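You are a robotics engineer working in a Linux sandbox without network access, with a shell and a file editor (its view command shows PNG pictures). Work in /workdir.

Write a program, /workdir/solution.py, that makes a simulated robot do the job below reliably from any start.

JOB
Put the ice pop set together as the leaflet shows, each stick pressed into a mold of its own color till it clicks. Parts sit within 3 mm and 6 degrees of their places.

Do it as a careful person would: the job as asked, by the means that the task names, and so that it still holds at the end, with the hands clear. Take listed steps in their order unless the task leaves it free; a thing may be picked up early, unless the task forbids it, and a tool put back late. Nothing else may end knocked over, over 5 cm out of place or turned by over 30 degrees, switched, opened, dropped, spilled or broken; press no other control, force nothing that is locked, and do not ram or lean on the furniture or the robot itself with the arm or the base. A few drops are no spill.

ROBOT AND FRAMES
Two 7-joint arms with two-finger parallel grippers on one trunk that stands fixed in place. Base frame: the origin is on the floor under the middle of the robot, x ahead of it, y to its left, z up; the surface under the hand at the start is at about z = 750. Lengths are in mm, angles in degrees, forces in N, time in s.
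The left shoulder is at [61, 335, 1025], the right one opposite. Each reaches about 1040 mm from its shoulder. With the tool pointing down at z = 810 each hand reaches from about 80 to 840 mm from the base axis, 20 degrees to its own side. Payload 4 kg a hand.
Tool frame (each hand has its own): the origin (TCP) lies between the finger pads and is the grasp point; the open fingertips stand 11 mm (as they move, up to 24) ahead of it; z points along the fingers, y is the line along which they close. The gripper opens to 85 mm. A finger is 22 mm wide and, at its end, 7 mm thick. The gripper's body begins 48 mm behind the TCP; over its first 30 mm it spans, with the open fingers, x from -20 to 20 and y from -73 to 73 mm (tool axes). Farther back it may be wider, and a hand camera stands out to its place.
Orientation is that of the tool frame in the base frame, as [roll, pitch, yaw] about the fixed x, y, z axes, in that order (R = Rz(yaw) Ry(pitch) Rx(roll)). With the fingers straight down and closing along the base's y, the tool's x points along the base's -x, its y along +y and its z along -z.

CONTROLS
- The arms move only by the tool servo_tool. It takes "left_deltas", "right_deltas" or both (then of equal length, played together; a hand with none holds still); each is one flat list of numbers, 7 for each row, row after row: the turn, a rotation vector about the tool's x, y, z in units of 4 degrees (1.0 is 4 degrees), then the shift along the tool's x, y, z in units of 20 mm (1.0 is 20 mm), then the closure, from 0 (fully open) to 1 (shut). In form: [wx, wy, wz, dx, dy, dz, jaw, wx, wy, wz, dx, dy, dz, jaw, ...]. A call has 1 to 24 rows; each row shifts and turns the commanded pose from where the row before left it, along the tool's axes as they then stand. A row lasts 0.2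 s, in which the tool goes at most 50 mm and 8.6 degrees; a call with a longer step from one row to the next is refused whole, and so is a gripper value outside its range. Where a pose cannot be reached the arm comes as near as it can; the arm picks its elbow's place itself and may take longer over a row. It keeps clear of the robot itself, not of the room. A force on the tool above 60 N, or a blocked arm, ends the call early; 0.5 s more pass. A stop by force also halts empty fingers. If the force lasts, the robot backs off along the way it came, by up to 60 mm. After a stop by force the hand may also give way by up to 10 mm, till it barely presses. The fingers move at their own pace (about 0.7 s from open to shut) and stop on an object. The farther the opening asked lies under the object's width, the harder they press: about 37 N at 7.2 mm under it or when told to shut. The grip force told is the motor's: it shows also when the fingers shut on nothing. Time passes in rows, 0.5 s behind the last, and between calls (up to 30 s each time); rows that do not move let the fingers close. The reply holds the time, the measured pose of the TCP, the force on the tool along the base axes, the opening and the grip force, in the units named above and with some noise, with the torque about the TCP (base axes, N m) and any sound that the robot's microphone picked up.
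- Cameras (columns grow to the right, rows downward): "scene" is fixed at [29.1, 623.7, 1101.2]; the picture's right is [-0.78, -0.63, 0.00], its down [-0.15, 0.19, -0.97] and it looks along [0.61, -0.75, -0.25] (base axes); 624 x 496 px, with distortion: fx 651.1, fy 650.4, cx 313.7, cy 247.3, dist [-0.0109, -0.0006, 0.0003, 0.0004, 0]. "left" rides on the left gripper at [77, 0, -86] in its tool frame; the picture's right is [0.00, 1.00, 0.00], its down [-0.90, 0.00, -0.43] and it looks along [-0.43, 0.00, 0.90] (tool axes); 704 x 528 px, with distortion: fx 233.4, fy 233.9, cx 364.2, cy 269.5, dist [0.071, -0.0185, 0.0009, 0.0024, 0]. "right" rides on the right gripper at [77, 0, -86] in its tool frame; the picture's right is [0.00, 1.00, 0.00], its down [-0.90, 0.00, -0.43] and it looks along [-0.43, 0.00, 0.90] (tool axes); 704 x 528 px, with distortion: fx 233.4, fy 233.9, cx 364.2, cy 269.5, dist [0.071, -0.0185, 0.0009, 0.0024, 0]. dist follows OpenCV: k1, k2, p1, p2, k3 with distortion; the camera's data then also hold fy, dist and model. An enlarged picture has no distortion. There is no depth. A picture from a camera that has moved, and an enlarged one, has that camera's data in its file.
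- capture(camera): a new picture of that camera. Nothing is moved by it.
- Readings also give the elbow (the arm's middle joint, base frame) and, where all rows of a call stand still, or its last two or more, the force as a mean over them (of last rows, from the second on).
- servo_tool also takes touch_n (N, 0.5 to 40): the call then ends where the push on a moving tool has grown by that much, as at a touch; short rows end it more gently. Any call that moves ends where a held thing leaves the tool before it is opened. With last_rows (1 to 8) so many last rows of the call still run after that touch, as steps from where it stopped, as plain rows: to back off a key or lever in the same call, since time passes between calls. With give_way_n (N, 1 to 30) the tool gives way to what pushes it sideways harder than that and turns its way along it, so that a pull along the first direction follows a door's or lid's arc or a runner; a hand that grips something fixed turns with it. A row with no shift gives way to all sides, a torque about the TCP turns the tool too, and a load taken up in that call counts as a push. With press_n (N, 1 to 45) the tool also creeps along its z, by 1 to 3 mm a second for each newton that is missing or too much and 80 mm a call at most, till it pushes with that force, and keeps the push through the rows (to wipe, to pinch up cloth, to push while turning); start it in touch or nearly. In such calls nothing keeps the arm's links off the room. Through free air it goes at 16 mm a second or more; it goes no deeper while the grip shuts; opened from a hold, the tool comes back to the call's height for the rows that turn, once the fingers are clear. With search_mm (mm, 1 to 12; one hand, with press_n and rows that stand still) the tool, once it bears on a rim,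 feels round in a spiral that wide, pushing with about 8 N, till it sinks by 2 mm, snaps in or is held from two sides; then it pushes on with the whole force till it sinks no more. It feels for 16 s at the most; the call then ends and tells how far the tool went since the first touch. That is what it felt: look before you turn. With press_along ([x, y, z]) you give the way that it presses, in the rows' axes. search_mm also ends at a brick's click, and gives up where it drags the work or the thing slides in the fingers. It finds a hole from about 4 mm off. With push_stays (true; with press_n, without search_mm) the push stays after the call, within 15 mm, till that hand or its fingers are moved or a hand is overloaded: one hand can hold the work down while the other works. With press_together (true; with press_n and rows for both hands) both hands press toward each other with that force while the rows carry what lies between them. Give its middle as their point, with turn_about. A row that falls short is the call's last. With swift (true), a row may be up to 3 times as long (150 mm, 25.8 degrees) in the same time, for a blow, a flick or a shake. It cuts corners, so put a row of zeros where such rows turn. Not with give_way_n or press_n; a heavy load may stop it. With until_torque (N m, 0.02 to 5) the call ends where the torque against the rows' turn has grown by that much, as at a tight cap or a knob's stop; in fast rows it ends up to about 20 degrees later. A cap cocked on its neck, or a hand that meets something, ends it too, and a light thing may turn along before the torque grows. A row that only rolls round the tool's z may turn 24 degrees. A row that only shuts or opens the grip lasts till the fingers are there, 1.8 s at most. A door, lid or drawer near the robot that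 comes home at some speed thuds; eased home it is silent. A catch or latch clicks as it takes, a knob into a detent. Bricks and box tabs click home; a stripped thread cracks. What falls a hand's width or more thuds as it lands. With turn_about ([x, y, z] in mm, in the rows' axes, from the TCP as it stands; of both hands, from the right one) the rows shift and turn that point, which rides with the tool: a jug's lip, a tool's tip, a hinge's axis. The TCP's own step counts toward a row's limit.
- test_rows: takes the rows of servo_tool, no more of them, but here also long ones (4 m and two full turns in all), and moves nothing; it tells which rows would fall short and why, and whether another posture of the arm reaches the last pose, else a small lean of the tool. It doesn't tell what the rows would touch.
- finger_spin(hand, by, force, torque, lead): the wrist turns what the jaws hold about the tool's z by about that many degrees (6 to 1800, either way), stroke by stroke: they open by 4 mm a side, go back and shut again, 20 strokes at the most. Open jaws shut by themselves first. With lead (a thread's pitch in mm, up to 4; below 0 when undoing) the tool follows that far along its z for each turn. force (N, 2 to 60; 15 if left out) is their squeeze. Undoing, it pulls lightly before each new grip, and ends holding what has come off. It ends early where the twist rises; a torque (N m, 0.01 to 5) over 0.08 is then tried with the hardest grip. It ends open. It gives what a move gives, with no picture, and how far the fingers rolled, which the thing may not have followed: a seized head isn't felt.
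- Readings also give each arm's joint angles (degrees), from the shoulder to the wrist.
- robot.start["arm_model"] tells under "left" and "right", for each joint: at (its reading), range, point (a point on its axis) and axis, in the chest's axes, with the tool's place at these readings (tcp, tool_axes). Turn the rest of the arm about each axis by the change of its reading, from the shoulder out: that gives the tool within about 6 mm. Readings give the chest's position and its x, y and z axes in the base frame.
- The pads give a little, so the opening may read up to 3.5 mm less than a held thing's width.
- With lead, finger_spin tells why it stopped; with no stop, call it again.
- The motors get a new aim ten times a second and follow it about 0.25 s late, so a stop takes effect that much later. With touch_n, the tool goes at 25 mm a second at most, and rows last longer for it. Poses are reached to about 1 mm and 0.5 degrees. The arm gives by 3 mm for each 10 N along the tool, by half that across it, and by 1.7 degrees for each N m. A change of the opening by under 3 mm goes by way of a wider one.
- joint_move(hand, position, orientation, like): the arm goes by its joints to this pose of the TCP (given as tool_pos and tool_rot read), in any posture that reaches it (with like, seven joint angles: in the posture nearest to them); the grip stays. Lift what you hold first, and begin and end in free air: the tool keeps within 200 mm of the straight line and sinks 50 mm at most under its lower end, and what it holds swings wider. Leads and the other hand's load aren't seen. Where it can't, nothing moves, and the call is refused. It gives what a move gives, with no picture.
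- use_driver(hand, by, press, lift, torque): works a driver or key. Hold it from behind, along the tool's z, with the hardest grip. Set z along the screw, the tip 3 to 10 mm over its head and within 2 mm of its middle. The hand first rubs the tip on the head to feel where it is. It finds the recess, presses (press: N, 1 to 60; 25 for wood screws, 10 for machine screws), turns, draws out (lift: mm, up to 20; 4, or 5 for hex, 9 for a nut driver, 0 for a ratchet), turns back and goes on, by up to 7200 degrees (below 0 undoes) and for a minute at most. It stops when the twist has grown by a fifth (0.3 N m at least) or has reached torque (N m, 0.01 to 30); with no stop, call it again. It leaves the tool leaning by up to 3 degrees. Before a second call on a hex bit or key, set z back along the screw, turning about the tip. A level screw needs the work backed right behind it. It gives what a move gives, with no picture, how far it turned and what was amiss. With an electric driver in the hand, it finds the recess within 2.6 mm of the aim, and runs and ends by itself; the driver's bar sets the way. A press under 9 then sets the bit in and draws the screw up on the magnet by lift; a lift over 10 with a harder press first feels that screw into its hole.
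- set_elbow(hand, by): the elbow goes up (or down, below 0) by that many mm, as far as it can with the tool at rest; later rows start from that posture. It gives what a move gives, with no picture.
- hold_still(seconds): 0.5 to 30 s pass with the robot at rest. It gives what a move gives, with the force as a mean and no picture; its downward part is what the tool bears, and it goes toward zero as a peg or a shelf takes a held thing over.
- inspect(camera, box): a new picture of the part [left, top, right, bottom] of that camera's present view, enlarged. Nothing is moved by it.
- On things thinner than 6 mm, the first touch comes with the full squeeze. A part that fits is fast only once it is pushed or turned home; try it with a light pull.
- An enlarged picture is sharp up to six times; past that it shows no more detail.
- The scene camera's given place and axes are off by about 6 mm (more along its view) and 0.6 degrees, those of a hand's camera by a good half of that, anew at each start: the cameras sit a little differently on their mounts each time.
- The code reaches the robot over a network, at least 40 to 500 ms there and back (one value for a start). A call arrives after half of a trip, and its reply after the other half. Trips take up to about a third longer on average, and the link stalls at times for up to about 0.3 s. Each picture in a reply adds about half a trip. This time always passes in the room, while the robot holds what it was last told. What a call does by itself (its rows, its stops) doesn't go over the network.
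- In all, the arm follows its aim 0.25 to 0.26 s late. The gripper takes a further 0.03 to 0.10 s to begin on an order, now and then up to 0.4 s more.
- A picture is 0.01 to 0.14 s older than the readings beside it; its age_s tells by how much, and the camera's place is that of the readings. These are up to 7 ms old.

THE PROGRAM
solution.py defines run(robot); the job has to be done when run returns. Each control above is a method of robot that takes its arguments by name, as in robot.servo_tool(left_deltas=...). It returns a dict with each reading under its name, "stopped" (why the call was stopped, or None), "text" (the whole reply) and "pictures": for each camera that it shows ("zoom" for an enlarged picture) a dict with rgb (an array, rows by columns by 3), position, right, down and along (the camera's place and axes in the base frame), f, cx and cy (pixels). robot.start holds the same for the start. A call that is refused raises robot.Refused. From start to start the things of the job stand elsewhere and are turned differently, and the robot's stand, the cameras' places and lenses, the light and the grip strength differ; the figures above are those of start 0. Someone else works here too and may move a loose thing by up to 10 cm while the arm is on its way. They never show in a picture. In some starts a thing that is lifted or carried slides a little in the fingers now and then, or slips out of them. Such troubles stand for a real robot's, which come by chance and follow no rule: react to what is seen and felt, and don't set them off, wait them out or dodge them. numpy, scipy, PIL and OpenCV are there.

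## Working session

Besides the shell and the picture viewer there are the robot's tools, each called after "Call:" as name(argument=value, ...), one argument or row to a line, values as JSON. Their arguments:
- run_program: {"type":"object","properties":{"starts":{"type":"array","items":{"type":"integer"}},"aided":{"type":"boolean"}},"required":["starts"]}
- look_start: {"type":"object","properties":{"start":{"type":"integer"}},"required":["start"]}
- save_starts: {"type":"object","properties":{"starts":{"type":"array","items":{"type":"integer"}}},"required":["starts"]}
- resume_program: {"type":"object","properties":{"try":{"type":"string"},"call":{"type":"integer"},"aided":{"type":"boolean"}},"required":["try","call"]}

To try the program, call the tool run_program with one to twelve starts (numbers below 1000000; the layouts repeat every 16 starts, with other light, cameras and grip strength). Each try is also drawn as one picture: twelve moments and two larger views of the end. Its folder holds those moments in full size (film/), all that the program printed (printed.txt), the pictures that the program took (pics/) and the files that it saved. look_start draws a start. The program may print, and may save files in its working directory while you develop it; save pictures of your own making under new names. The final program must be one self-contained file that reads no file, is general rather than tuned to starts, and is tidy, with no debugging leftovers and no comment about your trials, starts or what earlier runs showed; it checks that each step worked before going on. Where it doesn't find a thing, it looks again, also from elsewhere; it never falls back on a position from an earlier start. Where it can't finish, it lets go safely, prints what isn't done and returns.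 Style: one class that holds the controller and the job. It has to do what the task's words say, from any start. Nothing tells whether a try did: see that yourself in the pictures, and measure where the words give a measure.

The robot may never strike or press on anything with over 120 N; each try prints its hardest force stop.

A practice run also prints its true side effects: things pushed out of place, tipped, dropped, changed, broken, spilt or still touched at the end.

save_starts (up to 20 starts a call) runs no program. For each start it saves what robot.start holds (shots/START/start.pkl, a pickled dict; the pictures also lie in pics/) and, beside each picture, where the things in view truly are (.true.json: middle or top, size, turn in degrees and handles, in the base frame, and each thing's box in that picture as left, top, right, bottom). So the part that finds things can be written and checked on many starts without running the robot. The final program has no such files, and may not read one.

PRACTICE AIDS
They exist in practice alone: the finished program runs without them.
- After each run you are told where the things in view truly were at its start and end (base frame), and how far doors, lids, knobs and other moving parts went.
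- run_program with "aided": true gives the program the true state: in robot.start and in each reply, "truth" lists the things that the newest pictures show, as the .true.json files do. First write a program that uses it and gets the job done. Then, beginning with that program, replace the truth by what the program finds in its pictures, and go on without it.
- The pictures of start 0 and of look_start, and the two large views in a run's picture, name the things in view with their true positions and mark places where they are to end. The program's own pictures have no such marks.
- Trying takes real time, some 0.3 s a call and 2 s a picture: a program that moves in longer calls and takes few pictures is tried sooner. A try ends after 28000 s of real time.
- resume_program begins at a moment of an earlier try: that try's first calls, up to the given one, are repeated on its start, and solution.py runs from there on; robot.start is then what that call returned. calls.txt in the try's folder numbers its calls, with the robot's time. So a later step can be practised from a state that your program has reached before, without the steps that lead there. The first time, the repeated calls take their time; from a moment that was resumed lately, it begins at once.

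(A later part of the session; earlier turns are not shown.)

View /workdir/runs/026_start77/film.png

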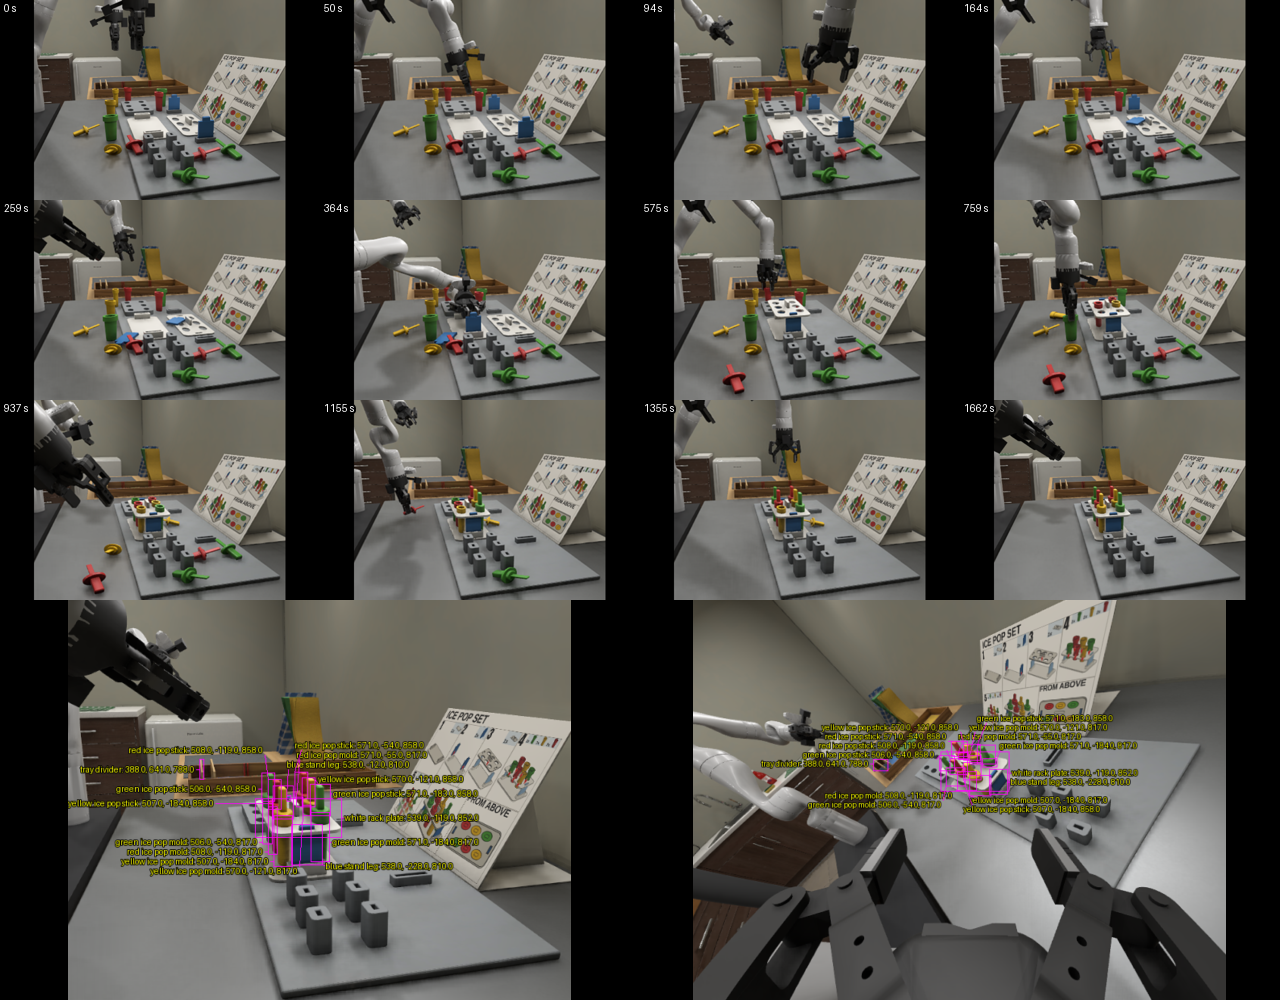

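Call:
run_program(
  starts=[87,88,89,90,91,92],
  aided=false,
)

```text
start 87: the program ran to its end; ended at 982 s after 510 calls; force stops 0; side effects: none; picture: runs/027_start87/film.png
truly, at the start (base frame, mm): blue stand leg middle [693.0, 205.0, 804.0], turned -90.0 degrees; blue stand leg middle [693.0, -145.0, 804.0], turned -90.0 degrees; white rack plate middle [698.0, 30.0, 776.0], turned -90.0 degrees; red ice pop mold middle [686.0, 347.0, 805.0], turned -2.0 degrees; yellow ice pop mold middle [417.0, 354.0, 793.0], turned -16.0 degrees; green ice pop mold middle [378.0, 168.0, 763.0], turned 91.0 degrees; green ice pop mold middle [547.0, 438.0, 805.0], turned 102.0 degrees; red ice pop mold middle [697.0, 286.0, 805.0], turned -43.0 degrees; yellow ice pop mold middle [624.0, 435.0, 805.0], turned 162.0 degrees; red ice pop stick middle [390.0, -257.0, 767.0], turned 164.0 degrees; yellow ice pop stick middle [557.0, -408.0, 770.0], turned 88.0 degrees; green ice pop stick middle [689.0, -330.0, 779.0], turned 76.0 degrees; green ice pop stick middle [576.0, -132.0, 779.0], turned 115.0 degrees; red ice pop stick middle [459.0, -256.0, 779.0], turned -141.0 degrees; yellow ice pop stick middle [685.0, -208.0, 779.0], turned -126.0 degrees; ice pop stand foot middle [538.0, 30.0, 775.0], turned -90.0 degrees
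truly, at the end (base frame, mm): blue stand leg middle [538.0, -78.0, 810.0], turned -90.0 degrees; blue stand leg middle [538.0, 138.0, 810.0], turned 90.0 degrees; white rack plate middle [538.0, 30.0, 852.0], turned -90.0 degrees; red ice pop mold middle [570.0, 94.0, 817.0], turned 91.0 degrees; yellow ice pop mold middle [506.0, -34.0, 817.0], turned -89.0 degrees; green ice pop mold middle [570.0, -34.0, 817.0], turned -90.0 degrees; green ice pop mold middle [506.0, 93.0, 817.0], turned -88.0 degrees; red ice pop mold middle [505.0, 30.0, 817.0], turned -89.0 degrees; yellow ice pop mold middle [569.0, 30.0, 817.0], turned 90.0 degrees; red ice pop stick middle [505.0, 30.0, 858.0], turned 89.0 degrees; yellow ice pop stick middle [506.0, -33.0, 858.0], turned 91.0 degrees; green ice pop stick middle [505.0, 94.0, 858.0], turned 90.0 degrees; green ice pop stick middle [570.0, -33.0, 858.0], turned 91.0 degrees; red ice pop stick middle [569.0, 94.0, 858.0], turned -90.0 degrees; yellow ice pop stick middle [569.0, 30.0, 858.0], turned 90.0 degrees; tray divider middle [388.0, 791.0, 788.0], turned -90.0 degrees
the yellow stick slipped out; looking again
The set is put together.

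start 88: the program ran to its end; ended at 962 s after 525 calls; force stops 0; side effects: none; picture: runs/027_start88/film.png
truly, at the start (base frame, mm): blue stand leg middle [693.0, 255.0, 804.0], turned -90.0 degrees; blue stand leg middle [693.0, -95.0, 804.0], turned -90.0 degrees; white rack plate middle [698.0, 80.0, 776.0], turned -90.0 degrees; red ice pop mold middle [647.0, 312.0, 805.0], turned -75.0 degrees; yellow ice pop mold middle [477.0, 545.0, 763.0], turned 174.0 degrees; green ice pop mold middle [430.0, 226.0, 793.0], turned 95.0 degrees; green ice pop mold middle [638.0, 384.0, 805.0], turned -45.0 degrees; red ice pop mold middle [421.0, 154.0, 793.0], turned -126.0 degrees; yellow ice pop mold middle [738.0, 334.0, 805.0], turned -6.0 degrees; red ice pop stick middle [660.0, -184.0, 779.0], turned 39.0 degrees; yellow ice pop stick middle [538.0, -213.0, 779.0], turned 12.0 degrees; green ice pop stick middle [457.0, -215.0, 779.0], turned 29.0 degrees; green ice pop stick middle [515.0, -305.0, 779.0], turned 84.0 degrees; red ice pop stick middle [576.0, -344.0, 779.0], turned 0.0 degrees; yellow ice pop stick middle [340.0, -156.0, 767.0], turned -64.0 degrees; ice pop stand foot middle [538.0, 80.0, 775.0], turned -90.0 degrees
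truly, at the end (base frame, mm): blue stand leg middle [538.0, -28.0, 810.0], turned 90.0 degrees; blue stand leg middle [538.0, 188.0, 810.0], turned -90.0 degrees; white rack plate middle [539.0, 81.0, 852.0], turned -90.0 degrees; red ice pop mold middle [570.0, 145.0, 817.0], turned 90.0 degrees; yellow ice pop mold middle [507.0, 16.0, 817.0], turned 91.0 degrees; green ice pop mold middle [571.0, 16.0, 817.0], turned 93.0 degrees; green ice pop mold middle [506.0, 143.0, 817.0], turned 92.0 degrees; red ice pop mold middle [507.0, 81.0, 817.0], turned -89.0 degrees; yellow ice pop mold middle [571.0, 81.0, 817.0], turned -87.0 degrees; red ice pop stick middle [507.0, 81.0, 858.0], turned 90.0 degrees; yellow ice pop stick middle [507.0, 17.0, 858.0], turned 90.0 degrees; green ice pop stick middle [570.0, 16.0, 858.0], turned 91.0 degrees; green ice pop stick middle [506.0, 144.0, 858.0], turned 90.0 degrees; red ice pop stick middle [570.0, 146.0, 858.0], turned 89.0 degrees; yellow ice pop stick middle [571.0, 82.0, 858.0], turned 92.0 degrees
The set is put together.

start 89: the program ran to its end; ended at 971 s after 502 calls; force stops 0; side effects: none; picture: runs/027_start89/film.png
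truly, at the start (base frame, mm): blue stand leg middle [743.0, 105.0, 804.0], turned -90.0 degrees; blue stand leg middle [743.0, -245.0, 804.0], turned -90.0 degrees; white rack plate middle [748.0, -70.0, 776.0], turned -90.0 degrees; red ice pop mold middle [692.0, 296.0, 805.0], turned 104.0 degrees; yellow ice pop mold middle [531.0, 403.0, 763.0], turned 42.0 degrees; green ice pop mold middle [476.0, 244.0, 793.0], turned 117.0 degrees; green ice pop mold middle [717.0, 225.0, 805.0], turned 33.0 degrees; red ice pop mold middle [762.0, 151.0, 805.0], turned -103.0 degrees; yellow ice pop mold middle [623.0, 130.0, 805.0], turned -90.0 degrees; red ice pop stick middle [704.0, -410.0, 779.0], turned 127.0 degrees; yellow ice pop stick middle [679.0, -255.0, 779.0], turned -128.0 degrees; green ice pop stick middle [676.0, -327.0, 779.0], turned -163.0 degrees; green ice pop stick middle [505.0, -276.0, 780.0], turned -56.0 degrees; red ice pop stick middle [511.0, -415.0, 779.0], turned -32.0 degrees; yellow ice pop stick middle [579.0, -311.0, 795.0], turned -85.0 degrees; ice pop stand foot middle [588.0, -70.0, 775.0], turned -90.0 degrees
truly, at the end (base frame, mm): blue stand leg middle [588.0, -178.0, 810.0], turned -90.0 degrees; blue stand leg middle [588.0, 38.0, 810.0], turned -90.0 degrees; white rack plate middle [589.0, -70.0, 852.0], turned -90.0 degrees; red ice pop mold middle [556.0, -69.0, 817.0], turned -88.0 degrees; yellow ice pop mold middle [556.0, -134.0, 817.0], turned -88.0 degrees; green ice pop mold middle [621.0, -134.0, 817.0], turned -88.0 degrees; green ice pop mold middle [557.0, -6.0, 817.0], turned -90.0 degrees; red ice pop mold middle [622.0, -6.0, 817.0], turned -89.0 degrees; yellow ice pop mold middle [621.0, -69.0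, 817.0], turned -90.0 degrees; red ice pop stick middle [621.0, -5.0, 858.0], turned 90.0 degrees; yellow ice pop stick middle [556.0, -133.0, 858.0], turned 90.0 degrees; green ice pop stick middle [557.0, -7.0, 858.0], turned 90.0 degrees; green ice pop stick middle [621.0, -134.0, 858.0], turned 90.0 degrees; red ice pop stick middle [556.0, -69.0, 858.0], turned -89.0 degrees; yellow ice pop stick middle [621.0, -68.0, 858.0], turned -91.0 degrees; tray divider middle [438.0, 691.0, 788.0], turned -90.0 degrees
The set is put together.

start 90: the program ran to its end; ended at 884 s after 496 calls; force stops 0; side effects: none; picture: runs/027_start90/film.png
truly, at the start (base frame, mm): blue stand leg middle [743.0, 205.0, 804.0], turned -90.0 degrees; blue stand leg middle [743.0, -145.0, 804.0], turned -90.0 degrees; white rack plate middle [748.0, 30.0, 776.0], turned -90.0 degrees; red ice pop mold middle [458.0, 44.0, 793.0], turned 169.0 degrees; yellow ice pop mold middle [748.0, 281.0, 805.0], turned 68.0 degrees; green ice pop mold middle [480.0, 379.0, 793.0], turned -109.0 degrees; green ice pop mold middle [670.0, 273.0, 805.0], turned 82.0 degrees; red ice pop mold middle [558.0, 436.0, 805.0], turned 94.0 degrees; yellow ice pop mold middle [441.0, 235.0, 763.0], turned 102.0 degrees; red ice pop stick middle [399.0, -355.0, 767.0], turned -62.0 degrees; yellow ice pop stick middle [566.0, -350.0, 779.0], turned -115.0 degrees; green ice pop stick middle [368.0, -205.0, 767.0], turned -100.0 degrees; green ice pop stick middle [751.0, -214.0, 779.0], turned 105.0 degrees; red ice pop stick middle [671.0, -383.0, 779.0], turned 159.0 degrees; yellow ice pop stick middle [406.0, -70.0, 767.0], turned 38.0 degrees; ice pop stand foot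 middle [588.0, 30.0, 775.0], turned -90.0 degrees
truly, at the end (base frame, mm): blue stand leg middle [589.0, -78.0, 810.0], turned -90.0 degrees; blue stand leg middle [588.0, 138.0, 810.0], turned -90.0 degrees; white rack plate middle [589.0, 30.0, 852.0], turned -90.0 degrees; red ice pop mold middle [621.0, 93.0, 817.0], turned 92.0 degrees; yellow ice pop mold middle [622.0, 30.0, 817.0], turned 91.0 degrees; green ice pop mold middle [621.0, -34.0, 817.0], turned -88.0 degrees; green ice pop mold middle [556.0, 94.0, 817.0], turned -88.0 degrees; red ice pop mold middle [556.0, 31.0, 817.0], turned 91.0 degrees; yellow ice pop mold middle [557.0, -35.0, 817.0], turned -90.0 degrees; red ice pop stick middle [556.0, 30.0, 858.0], turned 90.0 degrees; yellow ice pop stick middle [557.0, -35.0, 858.0], turned 90.0 degrees; green ice pop stick middle [621.0, -34.0, 858.0], turned 91.0 degrees; green ice pop stick middle [556.0, 95.0, 858.0], turned 90.0 degrees; red ice pop stick middle [621.0, 94.0, 858.0], turned 90.0 degrees; yellow ice pop stick middle [622.0, 30.0, 858.0], turned -87.0 degrees
The set is put together.

start 91: the program ran to its end; ended at 872 s after 464 calls; force stops 0; side effects: none; picture: runs/027_start91/film.png
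truly, at the start (base frame, mm): blue stand leg middle [693.0, 255.0, 804.0], turned -90.0 degrees; blue stand leg middle [693.0, -95.0, 804.0], turned -90.0 degrees; white rack plate middle [698.0, 80.0, 776.0], turned -90.0 degrees; red ice pop mold middle [410.0, 428.0, 793.0], turned -157.0 degrees; yellow ice pop mold middle [744.0, 329.0, 805.0], turned 132.0 degrees; green ice pop mold middle [555.0, 520.0, 793.0], turned -18.0 degrees; green ice pop mold middle [647.0, 419.0, 805.0], turned -28.0 degrees; red ice pop mold middle [367.0, 147.0, 763.0], turned 96.0 degrees; yellow ice pop mold middle [629.0, 306.0, 805.0], turned 70.0 degrees; red ice pop stick middle [564.0, -356.0, 767.0], turned 7.0 degrees; yellow ice pop stick middle [541.0, -215.0, 779.0], turned 171.0 degrees; green ice pop stick middle [496.0, -355.0, 770.0], turned 53.0 degrees; green ice pop stick middle [402.0, -209.0, 767.0], turned -170.0 degrees; red ice pop stick middle [486.0, -101.0, 812.0], turned 25.0 degrees; yellow ice pop stick middle [716.0, -241.0, 779.0], turned 107.0 degrees; ice pop stand foot middle [538.0, 80.0, 775.0], turned -90.0 degrees
truly, at the end (base frame, mm): blue stand leg middle [538.0, -28.0, 810.0], turned 90.0 degrees; blue stand leg middle [539.0, 188.0, 810.0], turned -90.0 degrees; white rack plate middle [538.0, 80.0, 852.0], turned -90.0 degrees; red ice pop mold middle [506.0, 80.0, 817.0], turned -89.0 degrees; yellow ice pop mold middle [505.0, 14.0, 817.0], turned 91.0 degrees; green ice pop mold middle [570.0, 16.0, 817.0], turned -88.0 degrees; green ice pop mold middle [506.0, 144.0, 817.0], turned 90.0 degrees; red ice pop mold middle [570.0, 145.0, 817.0], turned -92.0 degrees; yellow ice pop mold middle [570.0, 80.0, 817.0], turned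 90.0 degrees; red ice pop stick middle [506.0, 81.0, 858.0], turned 90.0 degrees; yellow ice pop stick middle [505.0, 16.0, 858.0], turned 92.0 degrees; green ice pop stick middle [506.0, 144.0, 858.0], turned 89.0 degrees; green ice pop stick middle [570.0, 16.0, 858.0], turned 90.0 degrees; red ice pop stick middle [570.0, 145.0, 858.0], turned -90.0 degrees; yellow ice pop stick middle [569.0, 79.0, 858.0], turned 90.0 degrees
The set is put together.

start 92: the program ran to its end; ended at 1059 s after 486 calls; force stops 0; side effects: none; picture: runs/027_start92/film.png
truly, at the start (base frame, mm): blue stand leg middle [693.0, 255.0, 804.0], turned -90.0 degrees; blue stand leg middle [693.0, -95.0, 804.0], turned -90.0 degrees; white rack plate middle [698.0, 80.0, 776.0], turned -90.0 degrees; red ice pop mold middle [736.0, 330.0, 805.0], turned 77.0 degrees; yellow ice pop mold middle [414.0, 236.0, 793.0], turned 131.0 degrees; green ice pop mold middle [395.0, 123.0, 763.0], turned 75.0 degrees; green ice pop mold middle [404.0, 427.0, 763.0], turned -144.0 degrees; red ice pop mold middle [509.0, 548.0, 763.0], turned 34.0 degrees; yellow ice pop mold middle [633.0, 434.0, 805.0], turned 91.0 degrees; red ice pop stick middle [656.0, -210.0, 779.0], turned -49.0 degrees; yellow ice pop stick middle [404.0, -86.0, 767.0], turned -4.0 degrees; green ice pop stick middle [440.0, -388.0, 767.0], turned -58.0 degrees; green ice pop stick middle [451.0, -326.0, 779.0], turned -101.0 degrees; red ice pop stick middle [330.0, -259.0, 767.0], turned 95.0 degrees; yellow ice pop stick middle [512.0, -215.0, 811.0], turned 9.0 degrees; ice pop stand foot middle [538.0, 80.0, 775.0], turned -90.0 degrees
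truly, at the end (base frame, mm): blue stand leg middle [538.0, -27.0, 810.0], turned 90.0 degrees; blue stand leg middle [538.0, 188.0, 810.0], turned -90.0 degrees; white rack plate middle [538.0, 80.0, 852.0], turned -90.0 degrees; red ice pop mold middle [507.0, 79.0, 817.0], turned 89.0 degrees; yellow ice pop mold middle [506.0, 16.0, 817.0], turned 90.0 degrees; green ice pop mold middle [506.0, 145.0, 817.0], turned -91.0 degrees; green ice pop mold middle [570.0, 16.0, 817.0], turned 92.0 degrees; red ice pop mold middle [570.0, 144.0, 817.0], turned -90.0 degrees; yellow ice pop mold middle [571.0, 80.0, 817.0], turned 90.0 degrees; red ice pop stick middle [570.0, 145.0, 858.0], turned 90.0 degrees; yellow ice pop stick middle [506.0, 18.0, 858.0], turned -90.0 degrees; green ice pop stick middle [570.0, 17.0, 858.0], turned 89.0 degrees; green ice pop stick middle [506.0, 146.0, 858.0], turned 90.0 degrees; red ice pop stick middle [507.0, 80.0, 858.0], turned -90.0 degrees; yellow ice pop stick middle [570.0, 79.0, 858.0], turned 89.0 degrees
The set is put together.
```

```bash
cd /workdir && cat > e027.txt <<'E'
87 538 30|538 -78 810 -90,538 138 810 90|538 30 852 -90|r 570 94 817 91,y 506 -34 817 -89,g 570 -34 817 -90,g 506 93 817 -88,r 505 30 817 -89,y 569 30 817 90|r 505 30 858 89,y 506 -33 858 91,g 505 94 858 90,g 570 -33 858 91,r 569 94 858 -90,y 569 30 858 90
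88 538 80|538 -28 810 90,538 188 810 -90|539 81 852 -90|r 570 145 817 90,y 507 16 817 91,g 571 16 817 93,g 506 143 817 92,r 507 81 817 -89,y 571 81 817 -87|r 507 81 858 90,y 507 17 858 90,g 570 16 858 91,g 506 144 858 90,r 570 146 858 89,y 571 82 858 92
89 588 -70|588 -178 810 -90,588 38 810 -90|589 -70 852 -90|r 556 -69 817 -88,y 556 -134 817 -88,g 621 -134 817 -88,g 557 -6 817 -90,r 622 -6 817 -89,y 621 -69 817 -90|r 621 -5 858 90,y 556 -133 858 90,g 557 -7 858 90,g 621 -134 858 90,r 556 -69 858 -89,y 621 -68 858 -91
90 588 30|589 -78 810 -90,588 138 810 -90|589 30 852 -90|r 621 93 817 92,y 622 30 817 91,g 621 -34 817 -88,g 556 94 817 -88,r 556 31 817 91,y 557 -35 817 -90|r 556 30 858 90,y 557 -35 858 90,g 621 -34 858 91,g 556 95 858 90,r 621 94 858 90,y 622 30 858 -87
91 538 80|538 -28 810 90,539 188 810 -90|538 80 852 -90|r 506 80 817 -89,y 505 14 817 91,g 570 16 817 -88,g 506 144 817 90,r 570 145 817 -92,y 570 80 817 90|r 506 81 858 90,y 505 16 858 92,g 506 144 858 89,g 570 16 858 90,r 570 145 858 -90,y 569 79 858 90
92 538 80|538 -27 810 90,538 188 810 -90|538 80 852 -90|r 507 79 817 89,y 506 16 817 90,g 506 145 817 -91,g 570 16 817 92,r 570 144 817 -90,y 571 80 817 90|r 570 145 858 90,y 506 18 858 -90,g 570 17 858 89,g 506 146 858 90,r 507 80 858 -90,y 570 79 858 89
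E
python3 verify.py e027.txt; md5sum solution.py runs/027_start92/solution.py runs/026_start77/solution.py; cat runs/02[67]_start*/printed.txt | sort | uniq -c; grep -c 'slipped' runs/02[67]_start*/printed.txt | grep -v ':0'; ls runs/027_start87/film | tail -4; python3 - <<'E'
import cv2,glob,numpy as np
ims=[]
for d in sorted(glob.glob('/workdir/runs/02[67]_start*')):
    im=cv2.imread(d+'/film.png')[400:600,960:1280]
    im=cv2.resize(im,None,fx=1.25,fy=1.25,interpolation=cv2.INTER_CUBIC);cv2.putText(im,d[-2:],(2,60),0,.7,(0,255,255),2);ims.append(im)
cv2.imwrite('/workdir/v/ends.png',np.vstack([np.hstack(ims[i:i+4]) for i in range(0,16,4)]))
E
```

```text
87 colours True worst mm vs the foot as it first stood 1.0 vs the stand as it ends 1.0 worst deg 2.0
88 colours True worst mm vs the foot as it first stood 2.2 vs the stand as it ends 2.2 worst deg 3.0
89 colours True worst mm vs the foot as it first stood 2.2 vs the stand as it ends 2.2 worst deg 2.0
90 colours True worst mm vs the foot as it first stood 2.0 vs the stand as it ends 1.5 worst deg 3.0
91 colours True worst mm vs the foot as it first stood 2.2 vs the stand as it ends 2.5 worst deg 2.0
92 colours True worst mm vs the foot as it first stood 2.0 vs the stand as it ends 1.8 worst deg 2.0
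a4f75fd479fd85c01a936dbbec815651  solution.py
a4f75fd479fd85c01a936dbbec815651  runs/027_start92/solution.py
a4f75fd479fd85c01a936dbbec815651  runs/026_start77/solution.py
     16 The set is put together.
      2 the blue leg slipped out; looking again
      2 the left hand missed the blue leg; looking again
      1 the red stick is no longer where it was; looking again
      2 the red stick slipped out; looking again
      1 the white plate slipped out; looking again
      1 the yellow mold slipped out; looking again
      3 the yellow stick lay out of reach and has been shifted; looking again
      3 the yellow stick slipped out; looking again
runs/026_start77/printed.txt:4
runs/026_start78/printed.txt:1
runs/026_start79/printed.txt:2
runs/026_start84/printed.txt:1
runs/027_start87/printed.txt:1
08_645s.png
09_754s.png
10_884s.png
11_982s.png
```

View /workdir/v/ends.png

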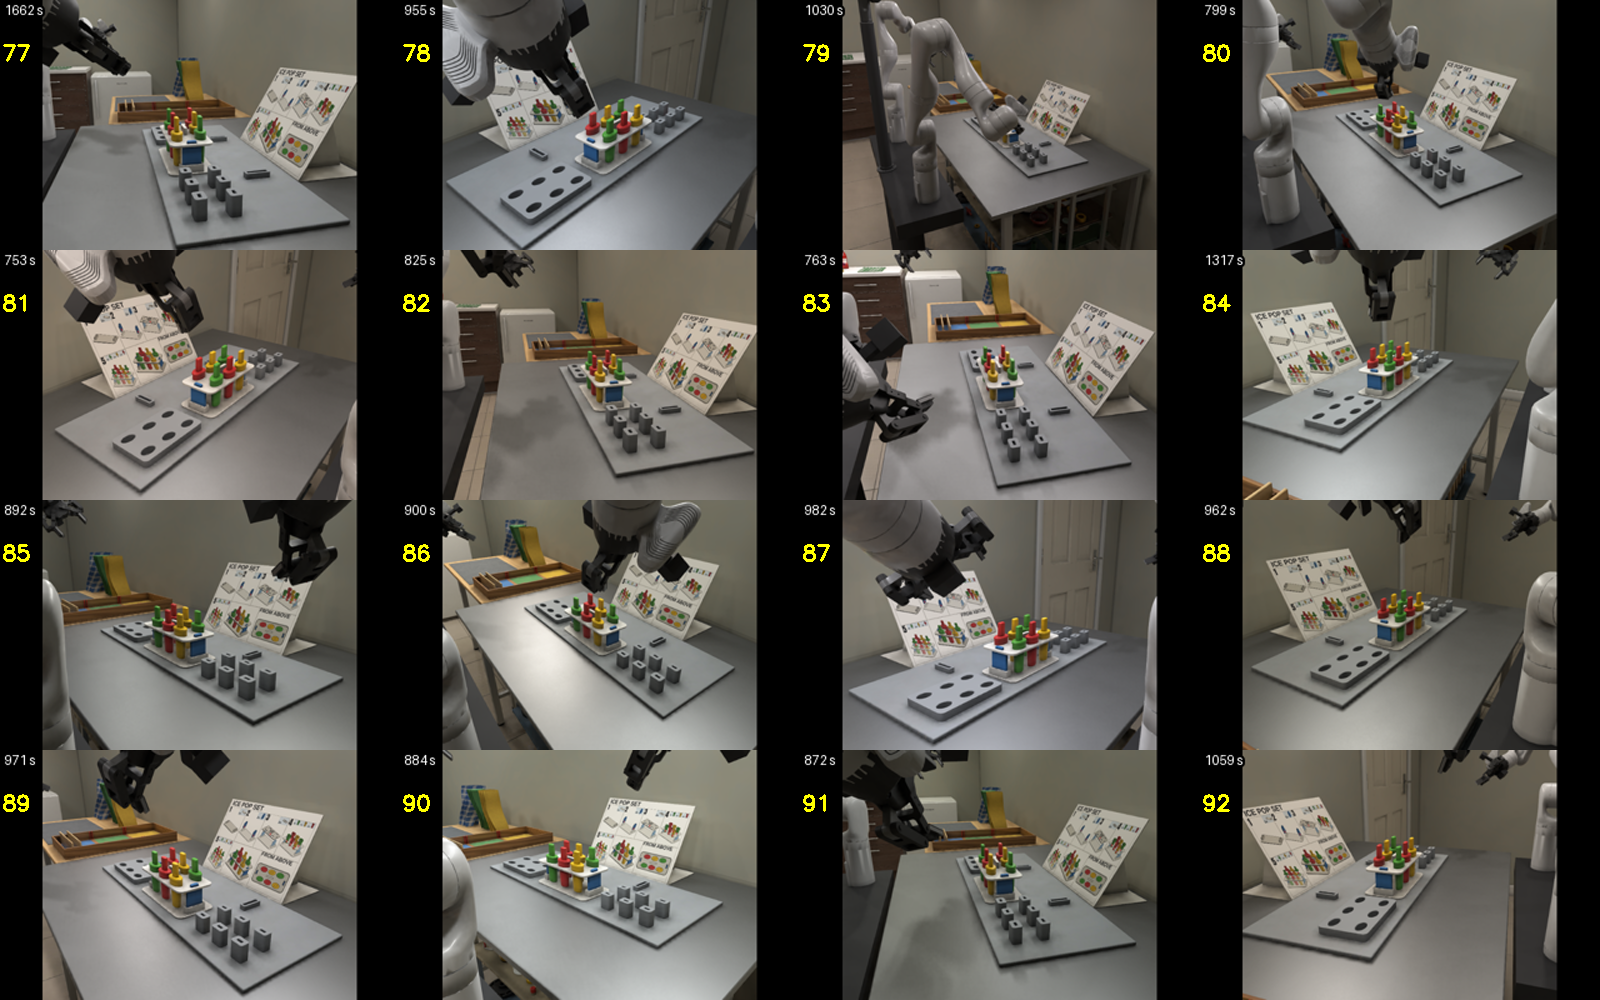

